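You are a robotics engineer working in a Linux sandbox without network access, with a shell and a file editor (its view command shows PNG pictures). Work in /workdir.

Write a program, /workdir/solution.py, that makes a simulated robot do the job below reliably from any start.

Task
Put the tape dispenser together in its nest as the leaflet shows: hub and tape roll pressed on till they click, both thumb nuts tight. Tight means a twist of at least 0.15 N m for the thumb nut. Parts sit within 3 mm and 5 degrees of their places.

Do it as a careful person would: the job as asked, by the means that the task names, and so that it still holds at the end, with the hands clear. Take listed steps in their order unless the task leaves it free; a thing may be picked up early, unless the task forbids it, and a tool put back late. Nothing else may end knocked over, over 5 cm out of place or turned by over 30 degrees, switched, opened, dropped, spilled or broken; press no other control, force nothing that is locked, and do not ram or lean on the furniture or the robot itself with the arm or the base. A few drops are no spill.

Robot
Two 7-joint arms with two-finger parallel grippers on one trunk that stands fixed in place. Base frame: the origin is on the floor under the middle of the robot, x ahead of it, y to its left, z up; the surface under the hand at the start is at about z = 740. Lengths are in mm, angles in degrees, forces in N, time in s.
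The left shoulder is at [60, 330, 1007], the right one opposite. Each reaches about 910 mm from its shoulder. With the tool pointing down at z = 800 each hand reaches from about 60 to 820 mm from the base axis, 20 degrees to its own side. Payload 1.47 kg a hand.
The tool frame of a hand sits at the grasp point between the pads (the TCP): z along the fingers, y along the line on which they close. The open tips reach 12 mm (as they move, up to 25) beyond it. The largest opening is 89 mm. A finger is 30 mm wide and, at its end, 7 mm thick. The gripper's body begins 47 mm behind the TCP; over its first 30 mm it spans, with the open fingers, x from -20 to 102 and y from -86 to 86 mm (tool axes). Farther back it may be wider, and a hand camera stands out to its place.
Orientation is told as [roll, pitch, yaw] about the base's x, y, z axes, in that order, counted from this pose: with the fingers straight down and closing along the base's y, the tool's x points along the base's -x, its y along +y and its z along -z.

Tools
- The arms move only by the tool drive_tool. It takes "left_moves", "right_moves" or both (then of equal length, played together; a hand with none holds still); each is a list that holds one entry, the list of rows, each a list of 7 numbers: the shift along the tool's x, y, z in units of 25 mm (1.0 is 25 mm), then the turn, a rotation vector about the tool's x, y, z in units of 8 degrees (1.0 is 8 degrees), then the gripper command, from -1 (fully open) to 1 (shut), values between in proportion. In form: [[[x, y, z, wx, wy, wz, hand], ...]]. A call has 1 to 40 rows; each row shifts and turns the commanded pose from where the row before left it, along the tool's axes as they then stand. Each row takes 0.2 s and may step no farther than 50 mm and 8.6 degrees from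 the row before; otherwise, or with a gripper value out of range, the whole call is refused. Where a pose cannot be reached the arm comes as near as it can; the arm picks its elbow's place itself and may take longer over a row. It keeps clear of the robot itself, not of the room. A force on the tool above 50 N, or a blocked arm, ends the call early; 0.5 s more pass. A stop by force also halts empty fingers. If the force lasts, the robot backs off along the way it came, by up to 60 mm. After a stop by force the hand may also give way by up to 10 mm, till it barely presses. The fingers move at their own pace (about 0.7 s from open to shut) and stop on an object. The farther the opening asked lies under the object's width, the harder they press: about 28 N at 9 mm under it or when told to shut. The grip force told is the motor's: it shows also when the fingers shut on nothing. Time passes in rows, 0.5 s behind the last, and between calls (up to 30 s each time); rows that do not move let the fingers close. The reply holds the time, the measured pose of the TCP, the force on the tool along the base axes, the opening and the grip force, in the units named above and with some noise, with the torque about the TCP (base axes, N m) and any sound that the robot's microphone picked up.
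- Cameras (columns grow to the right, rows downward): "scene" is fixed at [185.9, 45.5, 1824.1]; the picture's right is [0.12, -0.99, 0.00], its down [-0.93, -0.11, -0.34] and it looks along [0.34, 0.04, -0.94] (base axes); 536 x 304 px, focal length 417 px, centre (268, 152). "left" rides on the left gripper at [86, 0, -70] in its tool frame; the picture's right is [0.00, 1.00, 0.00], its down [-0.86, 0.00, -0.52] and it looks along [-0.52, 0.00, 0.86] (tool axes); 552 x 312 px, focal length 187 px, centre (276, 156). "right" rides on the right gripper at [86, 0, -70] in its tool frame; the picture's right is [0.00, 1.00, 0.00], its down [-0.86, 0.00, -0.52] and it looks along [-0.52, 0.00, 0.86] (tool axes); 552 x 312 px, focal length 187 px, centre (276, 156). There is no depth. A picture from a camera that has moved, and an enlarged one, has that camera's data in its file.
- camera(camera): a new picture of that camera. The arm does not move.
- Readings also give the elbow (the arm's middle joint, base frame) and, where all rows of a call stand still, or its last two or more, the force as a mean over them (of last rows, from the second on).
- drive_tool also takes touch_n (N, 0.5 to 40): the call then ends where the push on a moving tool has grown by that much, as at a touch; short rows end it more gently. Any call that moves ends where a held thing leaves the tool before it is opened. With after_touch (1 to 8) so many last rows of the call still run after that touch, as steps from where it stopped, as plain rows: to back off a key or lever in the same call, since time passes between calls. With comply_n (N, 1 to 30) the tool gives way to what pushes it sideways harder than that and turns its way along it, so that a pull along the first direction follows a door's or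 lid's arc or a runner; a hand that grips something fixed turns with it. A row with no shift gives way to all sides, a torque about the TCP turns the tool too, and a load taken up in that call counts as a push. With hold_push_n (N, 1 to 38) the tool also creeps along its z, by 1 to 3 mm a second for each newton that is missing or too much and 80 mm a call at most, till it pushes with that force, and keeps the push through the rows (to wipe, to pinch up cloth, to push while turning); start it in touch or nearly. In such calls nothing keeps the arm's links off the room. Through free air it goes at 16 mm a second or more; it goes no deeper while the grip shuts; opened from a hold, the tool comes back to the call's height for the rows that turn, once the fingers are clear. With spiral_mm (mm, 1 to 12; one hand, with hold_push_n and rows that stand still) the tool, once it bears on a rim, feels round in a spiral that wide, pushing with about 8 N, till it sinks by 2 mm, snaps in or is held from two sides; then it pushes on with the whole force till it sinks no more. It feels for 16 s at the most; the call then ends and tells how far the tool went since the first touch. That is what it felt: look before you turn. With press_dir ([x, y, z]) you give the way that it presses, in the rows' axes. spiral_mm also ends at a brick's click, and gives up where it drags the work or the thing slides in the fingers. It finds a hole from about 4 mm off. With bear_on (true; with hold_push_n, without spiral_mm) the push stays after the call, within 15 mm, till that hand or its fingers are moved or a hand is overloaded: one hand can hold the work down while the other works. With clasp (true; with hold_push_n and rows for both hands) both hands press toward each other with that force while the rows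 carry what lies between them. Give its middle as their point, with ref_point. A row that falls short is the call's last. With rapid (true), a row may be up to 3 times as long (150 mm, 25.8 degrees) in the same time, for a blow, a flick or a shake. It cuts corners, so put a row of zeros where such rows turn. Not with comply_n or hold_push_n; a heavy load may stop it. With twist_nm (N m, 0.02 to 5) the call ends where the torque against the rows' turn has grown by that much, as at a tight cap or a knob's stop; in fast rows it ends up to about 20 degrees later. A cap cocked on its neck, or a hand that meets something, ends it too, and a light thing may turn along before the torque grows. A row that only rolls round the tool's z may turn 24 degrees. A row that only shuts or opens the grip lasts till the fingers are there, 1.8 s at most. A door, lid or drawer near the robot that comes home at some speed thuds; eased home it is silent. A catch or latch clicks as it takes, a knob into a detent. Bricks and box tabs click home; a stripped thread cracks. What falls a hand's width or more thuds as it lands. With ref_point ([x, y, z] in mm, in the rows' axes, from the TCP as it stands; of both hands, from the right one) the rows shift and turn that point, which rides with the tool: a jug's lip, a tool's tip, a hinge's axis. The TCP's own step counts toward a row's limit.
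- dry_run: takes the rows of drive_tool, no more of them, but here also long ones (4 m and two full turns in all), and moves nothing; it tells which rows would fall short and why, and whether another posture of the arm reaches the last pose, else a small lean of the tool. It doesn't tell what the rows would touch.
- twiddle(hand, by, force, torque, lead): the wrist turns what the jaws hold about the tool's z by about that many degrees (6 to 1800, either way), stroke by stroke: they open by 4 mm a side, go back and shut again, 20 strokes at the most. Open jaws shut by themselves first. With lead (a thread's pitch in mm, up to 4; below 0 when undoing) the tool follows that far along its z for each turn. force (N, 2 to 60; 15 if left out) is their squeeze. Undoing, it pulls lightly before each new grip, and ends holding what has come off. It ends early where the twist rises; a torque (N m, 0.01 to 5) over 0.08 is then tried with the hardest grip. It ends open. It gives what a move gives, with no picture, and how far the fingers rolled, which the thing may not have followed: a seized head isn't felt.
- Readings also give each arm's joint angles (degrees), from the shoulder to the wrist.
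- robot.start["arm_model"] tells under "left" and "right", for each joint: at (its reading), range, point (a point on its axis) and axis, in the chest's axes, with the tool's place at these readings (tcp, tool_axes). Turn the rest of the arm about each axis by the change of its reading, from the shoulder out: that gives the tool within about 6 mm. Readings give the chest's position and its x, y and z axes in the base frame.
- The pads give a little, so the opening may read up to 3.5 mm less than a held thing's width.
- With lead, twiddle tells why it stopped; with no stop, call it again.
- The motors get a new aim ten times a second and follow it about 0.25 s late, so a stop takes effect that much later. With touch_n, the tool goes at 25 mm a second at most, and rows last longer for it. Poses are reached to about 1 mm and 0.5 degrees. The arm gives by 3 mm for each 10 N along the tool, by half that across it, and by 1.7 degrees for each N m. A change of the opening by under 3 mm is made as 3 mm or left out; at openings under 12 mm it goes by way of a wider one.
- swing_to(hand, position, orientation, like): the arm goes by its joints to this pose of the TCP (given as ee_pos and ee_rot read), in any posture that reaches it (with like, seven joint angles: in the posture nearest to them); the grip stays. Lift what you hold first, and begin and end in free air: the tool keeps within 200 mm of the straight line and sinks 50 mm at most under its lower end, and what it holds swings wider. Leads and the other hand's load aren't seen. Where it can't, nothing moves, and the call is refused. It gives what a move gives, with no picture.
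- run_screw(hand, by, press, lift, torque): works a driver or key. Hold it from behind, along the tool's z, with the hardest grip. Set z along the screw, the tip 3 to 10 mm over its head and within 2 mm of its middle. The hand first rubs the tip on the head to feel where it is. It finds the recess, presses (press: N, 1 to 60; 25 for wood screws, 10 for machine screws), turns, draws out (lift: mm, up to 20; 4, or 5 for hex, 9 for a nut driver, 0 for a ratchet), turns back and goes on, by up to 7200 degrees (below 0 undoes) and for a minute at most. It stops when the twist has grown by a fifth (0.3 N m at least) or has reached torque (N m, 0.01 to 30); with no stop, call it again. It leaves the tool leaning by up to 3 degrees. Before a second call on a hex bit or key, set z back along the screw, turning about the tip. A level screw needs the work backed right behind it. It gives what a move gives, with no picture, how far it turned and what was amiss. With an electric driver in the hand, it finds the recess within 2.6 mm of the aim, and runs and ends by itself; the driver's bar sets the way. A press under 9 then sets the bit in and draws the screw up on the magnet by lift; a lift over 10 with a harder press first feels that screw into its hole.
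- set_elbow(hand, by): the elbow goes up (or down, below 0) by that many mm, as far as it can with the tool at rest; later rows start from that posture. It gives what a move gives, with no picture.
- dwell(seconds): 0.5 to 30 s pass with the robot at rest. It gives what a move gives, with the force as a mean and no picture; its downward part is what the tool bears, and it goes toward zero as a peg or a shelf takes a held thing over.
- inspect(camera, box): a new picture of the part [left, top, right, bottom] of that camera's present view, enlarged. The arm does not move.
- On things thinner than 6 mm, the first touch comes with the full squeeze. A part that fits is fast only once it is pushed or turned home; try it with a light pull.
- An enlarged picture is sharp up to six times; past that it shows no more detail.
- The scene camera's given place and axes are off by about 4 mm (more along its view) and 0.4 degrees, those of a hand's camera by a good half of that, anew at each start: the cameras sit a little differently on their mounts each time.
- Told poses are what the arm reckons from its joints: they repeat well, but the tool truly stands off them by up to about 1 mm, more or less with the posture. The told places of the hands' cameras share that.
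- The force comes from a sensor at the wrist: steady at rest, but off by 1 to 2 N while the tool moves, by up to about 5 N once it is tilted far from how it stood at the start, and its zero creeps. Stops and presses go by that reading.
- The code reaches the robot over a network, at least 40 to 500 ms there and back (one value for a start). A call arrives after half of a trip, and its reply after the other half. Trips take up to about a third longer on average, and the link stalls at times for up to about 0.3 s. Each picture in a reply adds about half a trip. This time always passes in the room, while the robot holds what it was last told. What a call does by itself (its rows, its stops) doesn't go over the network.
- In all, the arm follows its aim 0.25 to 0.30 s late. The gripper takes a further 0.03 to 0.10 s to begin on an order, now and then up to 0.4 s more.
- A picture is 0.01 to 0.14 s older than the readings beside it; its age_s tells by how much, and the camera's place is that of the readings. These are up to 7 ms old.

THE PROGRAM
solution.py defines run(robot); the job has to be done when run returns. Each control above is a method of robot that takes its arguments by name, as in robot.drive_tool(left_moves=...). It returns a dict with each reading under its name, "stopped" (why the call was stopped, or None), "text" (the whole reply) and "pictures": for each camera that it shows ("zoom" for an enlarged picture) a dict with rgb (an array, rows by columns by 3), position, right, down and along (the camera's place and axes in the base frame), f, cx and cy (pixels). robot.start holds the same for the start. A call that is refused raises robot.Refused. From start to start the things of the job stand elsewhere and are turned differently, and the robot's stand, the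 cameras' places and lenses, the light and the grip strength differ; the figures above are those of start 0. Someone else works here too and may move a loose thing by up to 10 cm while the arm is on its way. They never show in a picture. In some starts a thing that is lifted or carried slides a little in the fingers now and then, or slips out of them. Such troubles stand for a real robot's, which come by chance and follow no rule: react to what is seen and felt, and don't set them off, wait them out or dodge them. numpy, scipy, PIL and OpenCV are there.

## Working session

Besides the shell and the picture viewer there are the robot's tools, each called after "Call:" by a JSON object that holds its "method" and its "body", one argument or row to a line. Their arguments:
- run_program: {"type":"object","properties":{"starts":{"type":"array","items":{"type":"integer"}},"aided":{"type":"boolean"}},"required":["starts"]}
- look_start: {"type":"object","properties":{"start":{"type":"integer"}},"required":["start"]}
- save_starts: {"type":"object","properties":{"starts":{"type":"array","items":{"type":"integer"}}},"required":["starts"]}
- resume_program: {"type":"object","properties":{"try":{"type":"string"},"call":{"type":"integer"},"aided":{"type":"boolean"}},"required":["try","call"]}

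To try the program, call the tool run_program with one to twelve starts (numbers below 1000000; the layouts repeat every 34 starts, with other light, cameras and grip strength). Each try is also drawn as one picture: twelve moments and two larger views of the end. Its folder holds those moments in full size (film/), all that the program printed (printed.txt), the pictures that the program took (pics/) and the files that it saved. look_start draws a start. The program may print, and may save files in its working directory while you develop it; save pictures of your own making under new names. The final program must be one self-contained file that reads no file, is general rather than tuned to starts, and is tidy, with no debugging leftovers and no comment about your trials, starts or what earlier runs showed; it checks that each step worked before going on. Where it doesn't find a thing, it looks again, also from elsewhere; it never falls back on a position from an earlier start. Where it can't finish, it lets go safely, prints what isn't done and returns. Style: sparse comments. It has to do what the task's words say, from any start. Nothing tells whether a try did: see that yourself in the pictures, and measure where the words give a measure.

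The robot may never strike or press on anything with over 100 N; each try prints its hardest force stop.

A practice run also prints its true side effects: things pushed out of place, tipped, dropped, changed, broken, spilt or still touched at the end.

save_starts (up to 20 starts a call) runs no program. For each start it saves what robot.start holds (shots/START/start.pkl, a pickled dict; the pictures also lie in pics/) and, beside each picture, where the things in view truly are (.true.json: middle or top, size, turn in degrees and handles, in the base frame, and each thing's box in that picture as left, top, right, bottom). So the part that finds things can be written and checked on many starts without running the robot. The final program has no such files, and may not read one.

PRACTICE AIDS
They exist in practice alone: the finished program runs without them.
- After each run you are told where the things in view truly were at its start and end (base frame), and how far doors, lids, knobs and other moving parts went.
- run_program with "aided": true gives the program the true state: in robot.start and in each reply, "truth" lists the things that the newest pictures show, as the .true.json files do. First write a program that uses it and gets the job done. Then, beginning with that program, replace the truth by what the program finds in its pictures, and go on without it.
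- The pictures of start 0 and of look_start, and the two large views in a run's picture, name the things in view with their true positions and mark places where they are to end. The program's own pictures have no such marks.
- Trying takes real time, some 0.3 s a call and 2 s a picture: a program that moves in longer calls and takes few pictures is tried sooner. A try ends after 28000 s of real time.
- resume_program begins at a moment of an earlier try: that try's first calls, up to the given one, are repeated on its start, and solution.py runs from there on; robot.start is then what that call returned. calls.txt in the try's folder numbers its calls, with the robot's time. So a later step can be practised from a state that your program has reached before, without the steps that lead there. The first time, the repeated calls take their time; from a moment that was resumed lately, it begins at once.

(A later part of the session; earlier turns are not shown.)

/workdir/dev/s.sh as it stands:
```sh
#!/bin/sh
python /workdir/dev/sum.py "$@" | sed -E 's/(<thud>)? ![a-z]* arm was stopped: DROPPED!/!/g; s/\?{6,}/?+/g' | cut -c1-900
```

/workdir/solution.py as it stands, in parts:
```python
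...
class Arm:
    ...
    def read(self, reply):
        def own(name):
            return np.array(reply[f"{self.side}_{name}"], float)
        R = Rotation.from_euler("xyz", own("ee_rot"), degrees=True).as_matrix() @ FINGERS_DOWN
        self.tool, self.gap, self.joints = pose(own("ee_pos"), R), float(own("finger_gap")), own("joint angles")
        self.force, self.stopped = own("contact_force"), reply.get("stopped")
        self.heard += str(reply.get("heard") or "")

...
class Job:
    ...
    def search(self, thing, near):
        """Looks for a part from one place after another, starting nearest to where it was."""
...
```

Call:
{"method": "run_program", "body": {
  "starts": [161,162,163,164,165,166,167,168,169,170,171,172]
}}

```text
start 161: the program ran to its end; ended at 985 s after 651 calls; force stops 0; side effects: none; picture: runs/041_start161/film.png
truly, at the start (base frame, mm): dispenser frame middle [393.0, 242.0, 776.0], turned 73.0 degrees; guide sleeve middle [789.0, -109.0, 765.0], turned 7.0 degrees; rubber roller middle [718.0, 351.0, 765.0], turned -10.0 degrees; palm cover middle [749.0, 41.0, 765.0], turned -135.0 degrees; side plate middle [671.0, -116.0, 758.0], turned -102.0 degrees; roll hub middle [487.0, -201.0, 759.0], turned -40.0 degrees; spare tape roll middle [678.0, -249.0, 764.0], turned 88.0 degrees; thumb nut middle [747.0, -359.0, 746.0], turned -147.0 degrees; thumb nut middle [692.0, -368.0, 746.0], turned 90.0 degrees
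truly, at the end (base frame, mm): dispenser frame middle [593.0, 41.0, 788.0], turned -90.0 degrees; guide sleeve middle [545.0, 68.0, 783.0], turned 122.0 degrees; rubber roller middle [557.0, 93.0, 783.0], turned -116.0 degrees; palm cover middle [628.0, 15.0, 783.0], turned -90.0 degrees; side plate middle [593.0, 81.0, 815.0], turned -89.0 degrees; roll hub middle [590.0, 15.0, 777.0], turned -5.0 degrees; spare tape roll middle [590.0, 15.0, 784.0], turned 119.0 degrees; thumb nut middle [631.0, 58.0, 819.0], turned -102.0 degrees; thumb nut middle [557.0, 92.0, 818.0], turned 56.0 degrees
The dispenser is assembled.

start 162: the program ran to its end; ended at 933 s after 646 calls; force stops 0; side effects: none; picture: runs/041_start162/film.png
truly, at the start (base frame, mm): dispenser frame middle [524.0, 278.0, 776.0], turned 170.0 degrees; guide sleeve middle [684.0, 124.0, 765.0], turned 44.0 degrees; rubber roller middle [764.0, 238.0, 765.0], turned 38.0 degrees; palm cover middle [713.0, 58.0, 765.0], turned 150.0 degrees; side plate middle [628.0, -242.0, 746.0], turned 33.0 degrees; roll hub middle [423.0, -182.0, 759.0], turned 141.0 degrees; spare tape roll middle [417.0, 32.0, 764.0], turned -178.0 degrees; thumb nut middle [799.0, -321.0, 746.0], turned 1.0 degrees; thumb nut middle [702.0, -362.0, 746.0], turned -89.0 degrees; plate rest middle [710.0, -130.0, 747.0], turned -90.0 degrees
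truly, at the end (base frame, mm): dispenser frame middle [593.0, 41.0, 788.0], turned -90.0 degrees; guide sleeve middle [545.0, 68.0, 783.0], turned 90.0 degrees; rubber roller middle [557.0, 93.0, 783.0], turned -82.0 degrees; palm cover middle [628.0, 14.0, 783.0], turned -90.0 degrees; side plate middle [594.0, 80.0, 815.0], turned -90.0 degrees; roll hub middle [590.0, 15.0, 777.0], turned 171.0 degrees; spare tape roll middle [590.0, 15.0, 784.0], turned 168.0 degrees; thumb nut middle [631.0, 58.0, 819.0], turned 21.0 degrees; thumb nut middle [557.0, 93.0, 818.0], turned -96.0 degrees
The dispenser is assembled.

start 163: the program ran to its end; ended at 957 s after 663 calls; force stops 0; side effects: none; picture: runs/041_start163/film.png
truly, at the start (base frame, mm): dispenser frame middle [500.0, 329.0, 776.0], turned 79.0 degrees; guide sleeve middle [766.0, 360.0, 765.0], turned 14.0 degrees; rubber roller middle [810.0, -13.0, 765.0], turned -29.0 degrees; palm cover middle [747.0, 268.0, 765.0], turned -116.0 degrees; side plate middle [589.0, -27.0, 755.0], turned -153.0 degrees; roll hub middle [522.0, -260.0, 759.0], turned 117.0 degrees; spare tape roll middle [711.0, -297.0, 764.0], turned 171.0 degrees; thumb nut middle [813.0, -188.0, 746.0], turned 174.0 degrees; thumb nut middle [685.0, -151.0, 746.0], turned -165.0 degrees
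truly, at the end (base frame, mm): dispenser frame middle [643.0, 91.0, 788.0], turned -90.0 degrees; rubber roller middle [607.0, 143.0, 783.0], turned -29.0 degrees; palm cover middle [678.0, 64.0, 783.0], turned -90.0 degrees; side plate middle [644.0, 130.0, 815.0], turned -90.0 degrees; roll hub middle [640.0, 65.0, 777.0], turned 147.0 degrees; spare tape roll middle [640.0, 65.0, 784.0], turned -154.0 degrees; thumb nut middle [607.0, 143.0, 818.0], turned 164.0 degrees; thumb nut middle [681.0, 108.0, 819.0], turned -165.0 degrees
The dispenser is assembled.

start 164: the program ran to its end; ended at 907 s after 591 calls; force stops 0; side effects: none; picture: runs/041_start164/film.png
truly, at the start (base frame, mm): dispenser frame middle [419.0, 342.0, 776.0], turned 12.0 degrees; guide sleeve middle [760.0, -11.0, 765.0], turned -106.0 degrees; rubber roller middle [476.0, 111.0, 765.0], turned 13.0 degrees; palm cover middle [580.0, 112.0, 765.0], turned 172.0 degrees; side plate middle [648.0, -186.0, 756.0], turned 36.0 degrees; roll hub middle [488.0, -178.0, 759.0], turned -50.0 degrees; spare tape roll middle [557.0, -399.0, 764.0], turned -30.0 degrees; thumb nut middle [427.0, -17.0, 746.0], turned -107.0 degrees; thumb nut middle [792.0, -231.0, 746.0], turned -54.0 degrees; plate rest middle [620.0, -232.0, 747.0], turned -105.0 degrees
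truly, at the end (base frame, mm): dispenser frame middle [593.0, -9.0, 788.0], turned -89.0 degrees; guide sleeve middle [544.0, 18.0, 783.0], turned 1.0 degrees; rubber roller middle [556.0, 42.0, 783.0], turned 44.0 degrees; palm cover middle [628.0, -36.0, 783.0], turned -90.0 degrees; side plate middle [593.0, 30.0, 815.0], turned -89.0 degrees; roll hub middle [590.0, -35.0, 777.0], turned -49.0 degrees; spare tape roll middle [590.0, -35.0, 784.0], turned 1.0 degrees; thumb nut middle [631.0, 8.0, 819.0], turned -111.0 degrees; thumb nut middle [556.0, 42.0, 818.0], turned -87.0 degrees; plate rest middle [620.0, -232.0, 747.0], turned -105.0 degrees
The dispenser is assembled.

start 165: the program ran to its end; ended at 1270 s after 658 calls; force stops 0; side effects: none; picture: runs/041_start165/film.png
truly, at the start (base frame, mm): dispenser frame middle [410.0, 295.0, 776.0], turned 47.0 degrees; guide sleeve middle [530.0, 151.0, 765.0], turned 37.0 degrees; rubber roller middle [709.0, 205.0, 765.0], turned 92.0 degrees; palm cover middle [462.0, 81.0, 765.0], turned -12.0 degrees; side plate middle [586.0, 63.0, 758.0], turned 76.0 degrees; roll hub middle [742.0, -1.0, 759.0], turned -30.0 degrees; spare tape roll middle [364.0, -308.0, 764.0], turned -162.0 degrees; thumb nut middle [443.0, -95.0, 746.0], turned -62.0 degrees; thumb nut middle [697.0, -425.0, 746.0], turned 97.0 degrees; plate rest middle [710.0, -130.0, 747.0], turned -90.0 degrees
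truly, at the end (base frame, mm): dispenser frame middle [593.0, 41.0, 788.0], turned -89.0 degrees; guide sleeve middle [545.0, 68.0, 783.0], turned 31.0 degrees; rubber roller middle [556.0, 92.0, 783.0], turned -177.0 degrees; palm cover middle [628.0, 15.0, 783.0], turned -90.0 degrees; side plate middle [593.0, 81.0, 815.0], turned -89.0 degrees; roll hub middle [590.0, 15.0, 777.0], turned -14.0 degrees; spare tape roll middle [590.0, 15.0, 784.0], turned -132.0 degrees; thumb nut middle [631.0, 58.0, 819.0], turned -72.0 degrees; thumb nut middle [556.0, 92.0, 818.0], turned 102.0 degrees
The dispenser is assembled.

start 166: the program ran to its end; ended at 899 s after 632 calls; force stops 1, the hardest at 50 N; side effects: none; picture: runs/041_start166/film.png
truly, at the start (base frame, mm): dispenser frame middle [688.0, 294.0, 776.0], turned -78.0 degrees; guide sleeve middle [734.0, 166.0, 765.0], turned 138.0 degrees; rubber roller middle [486.0, 367.0, 765.0], turned -17.0 degrees; palm cover middle [789.0, 129.0, 765.0], turned -80.0 degrees; side plate middle [726.0, -296.0, 746.0], turned 117.0 degrees; roll hub middle [621.0, -63.0, 759.0], turned 120.0 degrees; spare tape roll middle [577.0, -229.0, 764.0], turned 153.0 degrees; thumb nut middle [692.0, -194.0, 746.0], turned 96.0 degrees; thumb nut middle [523.0, -39.0, 746.0], turned 54.0 degrees; plate rest middle [760.0, -80.0, 747.0], turned -90.0 degrees
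truly, at the end (base frame, mm): dispenser frame middle [643.0, 91.0, 788.0], turned -90.0 degrees; guide sleeve middle [595.0, 119.0, 783.0], turned 122.0 degrees; rubber roller middle [607.0, 142.0, 783.0], turned 43.0 degrees; palm cover middle [677.0, 64.0, 783.0], turned -91.0 degrees; side plate middle [644.0, 131.0, 815.0], turned -90.0 degrees; roll hub middle [640.0, 65.0, 777.0], turned 135.0 degrees; spare tape roll middle [640.0, 65.0, 784.0], turned -177.0 degrees; thumb nut middle [681.0, 108.0, 819.0], turned 116.0 degrees; thumb nut middle [607.0, 143.0, 818.0], turned 53.0 degrees
The dispenser is assembled.

start 167: the program ran to its end; ended at 1194 s after 668 calls; force stops 0; side effects: none; picture: runs/041_start167/film.png
truly, at the start (base frame, mm): dispenser frame middle [449.0, 333.0, 776.0], turned 148.0 degrees; guide sleeve middle [721.0, 360.0, 765.0], turned -38.0 degrees; rubber roller middle [662.0, 354.0, 765.0], turned 168.0 degrees; palm cover middle [689.0, 479.0, 765.0], turned 8.0 degrees; side plate middle [729.0, -40.0, 759.0], turned -3.0 degrees; roll hub middle [525.0, -121.0, 759.0], turned -43.0 degrees; spare tape roll middle [486.0, -272.0, 764.0], turned -142.0 degrees; thumb nut middle [868.0, -118.0, 746.0], turned 37.0 degrees; thumb nut middle [660.0, -137.0, 746.0], turned -118.0 degrees; plate rest middle [721.0, -26.0, 747.0], turned -110.0 degrees
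truly, at the end (base frame, mm): dispenser frame middle [593.0, 141.0, 788.0], turned -90.0 degrees; guide sleeve middle [545.0, 168.0, 783.0], turned -67.0 degrees; rubber roller middle [557.0, 193.0, 783.0], turned 63.0 degrees; palm cover middle [628.0, 114.0, 783.0], turned -90.0 degrees; side plate middle [594.0, 180.0, 815.0], turned -90.0 degrees; roll hub middle [590.0, 115.0, 777.0], turned -28.0 degrees; spare tape roll middle [590.0, 115.0, 784.0], turned -112.0 degrees; thumb nut middle [631.0, 158.0, 819.0], turned -5.0 degrees; thumb nut middle [557.0, 193.0, 818.0], turned -159.0 degrees
The dispenser is assembled.

start 168: the program ran to its end; ended at 1044 s after 670 calls; force stops 0; side effects: none; picture: runs/041_start168/film.png
truly, at the start (base frame, mm): dispenser frame middle [415.0, 78.0, 776.0], turned -78.0 degrees; guide sleeve middle [676.0, 228.0, 765.0], turned 167.0 degrees; rubber roller middle [707.0, 136.0, 765.0], turned 141.0 degrees; palm cover middle [595.0, 215.0, 765.0], turned -139.0 degrees; side plate middle [698.0, -167.0, 756.0], turned -82.0 degrees; roll hub middle [741.0, -364.0, 759.0], turned -84.0 degrees; spare tape roll middle [381.0, -110.0, 764.0], turned -82.0 degrees; thumb nut middle [373.0, -207.0, 746.0], turned -61.0 degrees; thumb nut middle [659.0, -419.0, 746.0], turned -37.0 degrees; lamp driver middle [540.0, 870.0, 762.0], turned -95.0 degrees; lamp driver middle [605.0, 870.0, 762.0], turned -45.0 degrees; lamp driver middle [540.0, 935.0, 762.0], turned -120.0 degrees; lamp driver middle [605.0, 935.0, 762.0], turned -70.0 degrees; led plate middle [697.0, 891.0, 746.0], turned -104.0 degrees
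truly, at the end (base frame, mm): dispenser frame middle [593.0, -9.0, 788.0], turned -89.0 degrees; guide sleeve middle [544.0, 19.0, 783.0], turned 151.0 degrees; rubber roller middle [557.0, 43.0, 783.0], turned 31.0 degrees; palm cover middle [628.0, -35.0, 783.0], turned -90.0 degrees; side plate middle [593.0, 30.0, 815.0], turned -90.0 degrees; roll hub middle [590.0, -35.0, 777.0], turned -68.0 degrees; spare tape roll middle [590.0, -35.0, 784.0], turned -82.0 degrees; thumb nut middle [631.0, 8.0, 819.0], turned -45.0 degrees; thumb nut middle [557.0, 42.0, 818.0], turned -35.0 degrees
The dispenser is assembled.

start 169: the program ran to its end; ended at 1083 s after 677 calls; force stops 1, the hardest at 50 N; side effects: none; picture: runs/041_start169/film.png
truly, at the start (base frame, mm): dispenser frame middle [511.0, 402.0, 776.0], turned -68.0 degrees; guide sleeve middle [475.0, 117.0, 765.0], turned 44.0 degrees; rubber roller middle [738.0, 81.0, 765.0], turned 86.0 degrees; palm cover middle [724.0, 284.0, 765.0], turned 37.0 degrees; side plate middle [363.0, -245.0, 746.0], turned 89.0 degrees; roll hub middle [594.0, -117.0, 759.0], turned -128.0 degrees; spare tape roll middle [727.0, -265.0, 764.0], turned -21.0 degrees; thumb nut middle [498.0, -151.0, 746.0], turned -77.0 degrees; thumb nut middle [423.0, -25.0, 746.0], turned 160.0 degrees
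truly, at the end (base frame, mm): dispenser frame middle [593.0, 41.0, 788.0], turned -89.0 degrees; guide sleeve middle [544.0, 68.0, 783.0], turned 44.0 degrees; rubber roller middle [556.0, 92.0, 783.0], turned -18.0 degrees; palm cover middle [627.0, 15.0, 783.0], turned -90.0 degrees; side plate middle [593.0, 81.0, 815.0], turned -89.0 degrees; roll hub middle [590.0, 15.0, 777.0], turned -97.0 degrees; spare tape roll middle [590.0, 15.0, 784.0], turned 10.0 degrees; thumb nut middle [631.0, 58.0, 819.0], turned -97.0 degrees; thumb nut middle [556.0, 92.0, 818.0], turned 169.0 degrees
The dispenser is assembled.

start 170: the program ran to its end; ended at 1176 s after 667 calls; force stops 1, the hardest at 50 N; side effects: none; picture: runs/041_start170/film.png
truly, at the start (base frame, mm): dispenser frame middle [442.0, 373.0, 776.0], turned 23.0 degrees; guide sleeve middle [660.0, 330.0, 765.0], turned 39.0 degrees; rubber roller middle [737.0, 173.0, 765.0], turned -19.0 degrees; palm cover middle [714.0, -111.0, 765.0], turned -177.0 degrees; side plate middle [755.0, -232.0, 746.0], turned 87.0 degrees; roll hub middle [448.0, 120.0, 759.0], turned 40.0 degrees; spare tape roll middle [507.0, -72.0, 764.0], turned -115.0 degrees; thumb nut middle [607.0, -115.0, 746.0], turned -11.0 degrees; thumb nut middle [607.0, -63.0, 746.0], turned 28.0 degrees; plate rest middle [710.0, -30.0, 747.0], turned -90.0 degrees
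truly, at the end (base frame, mm): dispenser frame middle [593.0, 141.0, 788.0], turned -90.0 degrees; guide sleeve middle [545.0, 169.0, 783.0], turned 10.0 degrees; rubber roller middle [557.0, 192.0, 783.0], turned -111.0 degrees; palm cover middle [628.0, 114.0, 783.0], turned -90.0 degrees; side plate middle [594.0, 180.0, 815.0], turned -90.0 degrees; roll hub middle [590.0, 115.0, 777.0], turned 39.0 degrees; spare tape roll middle [590.0, 115.0, 784.0], turned -98.0 degrees; thumb nut middle [557.0, 193.0, 818.0], turned 12.0 degrees; thumb nut middle [631.0, 158.0, 819.0], turned 24.0 degrees
The dispenser is assembled.

start 171: the program ran to its end; ended at 961 s after 654 calls; force stops 0; side effects: none; picture: runs/041_start171/film.png
truly, at the start (base frame, mm): dispenser frame middle [508.0, 196.0, 776.0], turned 164.0 degrees; guide sleeve middle [731.0, 35.0, 765.0], turned 141.0 degrees; rubber roller middle [727.0, 143.0, 765.0], turned -16.0 degrees; palm cover middle [712.0, -44.0, 765.0], turned -46.0 degrees; side plate middle [751.0, -403.0, 746.0], turned 23.0 degrees; roll hub middle [562.0, -166.0, 759.0], turned -26.0 degrees; spare tape roll middle [425.0, -300.0, 764.0], turned -72.0 degrees; thumb nut middle [730.0, -259.0, 746.0], turned -86.0 degrees; thumb nut middle [571.0, -342.0, 746.0], turned 13.0 degrees; dispenser leaflet middle [896.0, 38.0, 873.0], turned -94.0 degrees; plate rest middle [710.0, -180.0, 747.0], turned -90.0 degrees
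truly, at the end (base frame, mm): dispenser frame middle [593.0, -9.0, 788.0], turned -90.0 degrees; guide sleeve middle [545.0, 19.0, 783.0], turned -164.0 degrees; rubber roller middle [557.0, 42.0, 783.0], turned -107.0 degrees; palm cover middle [628.0, -35.0, 783.0], turned -90.0 degrees; side plate middle [594.0, 31.0, 815.0], turned -89.0 degrees; roll hub middle [590.0, -35.0, 777.0], turned -27.0 degrees; spare tape roll middle [590.0, -35.0, 784.0], turned -57.0 degrees; thumb nut middle [557.0, 42.0, 818.0], turned -90.0 degrees; thumb nut middle [631.0, 8.0, 819.0], turned 47.0 degrees
The dispenser is assembled.

start 172: the program ran to its end; ended at 1011 s after 649 calls; force stops 0; side effects: none; picture: runs/041_start172/film.png
truly, at the start (base frame, mm): dispenser frame middle [641.0, 434.0, 776.0], turned 40.0 degrees; guide sleeve middle [736.0, 228.0, 765.0], turned 123.0 degrees; rubber roller middle [489.0, 271.0, 765.0], turned 81.0 degrees; palm cover middle [593.0, 275.0, 765.0], turned 84.0 degrees; side plate middle [439.0, 34.0, 746.0], turned -118.0 degrees; roll hub middle [499.0, -133.0, 759.0], turned 23.0 degrees; spare tape roll middle [746.0, -325.0, 764.0], turned 6.0 degrees; thumb nut middle [736.0, -159.0, 746.0], turned -131.0 degrees; thumb nut middle [633.0, -119.0, 746.0], turned 177.0 degrees; plate rest middle [710.0, -80.0, 747.0], turned -90.0 degrees
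truly, at the end (base frame, mm): dispenser frame middle [593.0, 91.0, 788.0], turned -90.0 degrees; guide sleeve middle [545.0, 118.0, 783.0], turned 112.0 degrees; rubber roller middle [557.0, 143.0, 783.0], turned 144.0 degrees; palm cover middle [628.0, 64.0, 783.0], turned -90.0 degrees; side plate middle [594.0, 131.0, 815.0], turned -90.0 degrees; roll hub middle [590.0, 65.0, 777.0], turned 37.0 degrees; spare tape roll middle [590.0, 65.0, 784.0], turned 36.0 degrees; thumb nut middle [557.0, 143.0, 818.0], turned 124.0 degrees; thumb nut middle [631.0, 108.0, 819.0], turned -129.0 degrees
The dispenser is assembled.
```

```bash
cd /workdir/dev && ./s.sh 041; grep -h "# calibrated" ../runs/041*/log.txt | awk '{printf "%s ",$NF}'; grep -c leant ../runs/041*/log.txt | grep -v :0; grep -h "^# survey" ../runs/041*/log.txt | cut -c10-70
```

```text
041:161  FRAMEl..@ HUBr. ROLLr. SLEEVEr20. ROLLERl. COVERl10.(0.9) PLATEl. NUTr. 1893 2188 2198 2209 2219 2223 NUTr. 1863 2136 2177(-3.2)(-0.6)
041:162  FRAMEl. HUBr. ROLLr. SLEEVEl. ROLLERl10.. COVERl.(2.6)(-1.3)(-0.4) PLATEr. NUTr. 2165 2206 NUTr10. 1932 2155 2197(-3.5)(-0.1)
041:163  FRAMEl. HUBr. ROLLr[z-1 p-2 m0.5]. SLEEVEl10. ROLLER*r28 ROLLERl.. COVERl.(1.1) PLATEl. NUTr20. 2174 2215 NUTl20. 2155 2196(-3.6)(-1.3)(-0.6)
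041:164  FRAMEl. HUBr. ROLLr. SLEEVEr20. ROLLERr. COVERr.(0.8) PLATEr. NUTr10. 2180 2188 2196 2205 2209 NUTl. 2142 2184(-2.4)(-0.6)
041:165  !no hand can take side plate!?{0.16 z752}{0.94 z752} PLATE*l FRAMEl.@ HUBr20. ROLLr. SLEEVEl. ROLLERl.. COVERr.(1.7)(-0.3) PLATEr. NUTr. 2187 2227 NUTl.@ 2156 2198(-2.5)(-1.1)
041:166  FRAMEl. HUBr.<FORCE> ROLLr. SLEEVEl. ROLLERl. COVER*l28 COVERl.(2.0)(-0.0) PLATEr10. NUTl. 2192 2232 NUTr20. 2137 2179(-3.0)(-0.7)
041:167  FRAME*l FRAMEl. HUBr. ROLLr. SLEEVEl. ROLLERl. COVERl.(2.3)(-0.5) PLATEl. NUTr10. 2193 2234 NUT*r36 NUTl. 1802 2153 2194(-2.9)(-0.4)
041:168  FRAMEl. HUBr. ROLLr[z8 p-0 m1.0].. SLEEVEl. ROLLERl. COVERl.(4.8)(-1.6)(0.1) PLATEr. NUTr. 1841 2182 2208 2223 NUTr[z-4 p-0 m0.8]. 2046 2158 2199(-1.9)(-0.4)
041:169  FRAMEl. HUBr.<FORCE> ROLLr. SLEEVEl. ROLLERl10. COVERl.(3.0)(0.3) PLATEr<thud> !held thing left tool!?{0.96 z740} PLATEr. NUTl. 2184 2223 NUTl. 2010 2160 2201(-2.3)(-0.6)
041:170  FRAMEl. HUBr.<FORCE> ROLLl. SLEEVEl. ROLLERl..@ COVERr10[z3 p-1 m0.9].(2.2)(-0.2) PLATE*r PLATEl. NUTl. 2060 2173 2174 2176 2178 2178 NUTl. 1950 2140 2182(-2.9)(-0.2)
041:171  FRAMEr. HUBr. ROLLr. SLEEVEl10. ROLLERl..@ COVERl10.(2.6)(-2.2)(-0.3) PLATEr. NUTr. 1869 2161 2174 2187 2201 NUTr. 1848 2154 2194(-2.5)(-0.4)
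041:172  FRAMEl. HUBr. ROLLr. SLEEVEl. ROLLERl. COVERl.(2.6)(0.6) PLATEl. NUTr.. 1930 2225 2259 2262 NUTr10. 2135 2177(-3.2)(-0.4)
0.98 0.97 0.97 0.97 0.89 0.92 0.97 0.97 0.97 0.97 0.97 0.96 0.97 0.97 0.98 0.96 0.97 0.95 0.97 0.97 0.97 0.96 0.95 0.97 [806.25 -175.00 740.00] [943.33 257.19 1010.00] @0
[802.25 -205.19 740.00] [939.33 227.00 1010.00] @0
[858.25 -121.19 740.00] [995.33 311.00 1010.00] @0
[794.25 -137.19 740.00] [931.33 295.00 1010.00] @0
[818.25 -171.00 740.00] [955.33 261.19 1010.00] @0
[826.25 -97.19 740.00] [963.33 335.00 1010.00] @0
[806.25 -83.00 740.00] [943.33 349.19 1010.00] @0
[798.25 -275.00 740.00] [935.33 157.19 1010.00] @0
[810.25 -189.19 740.00] [947.33 243.00 1010.00] @0
[802.25 -131.00 740.00] [939.33 301.19 1010.00] @0
[787.01 -175.38 740.00] [946.29 262.62 1010.00] @0
[790.50 -59.32 740.00] [935.03 374.94 1010.00] @0
```

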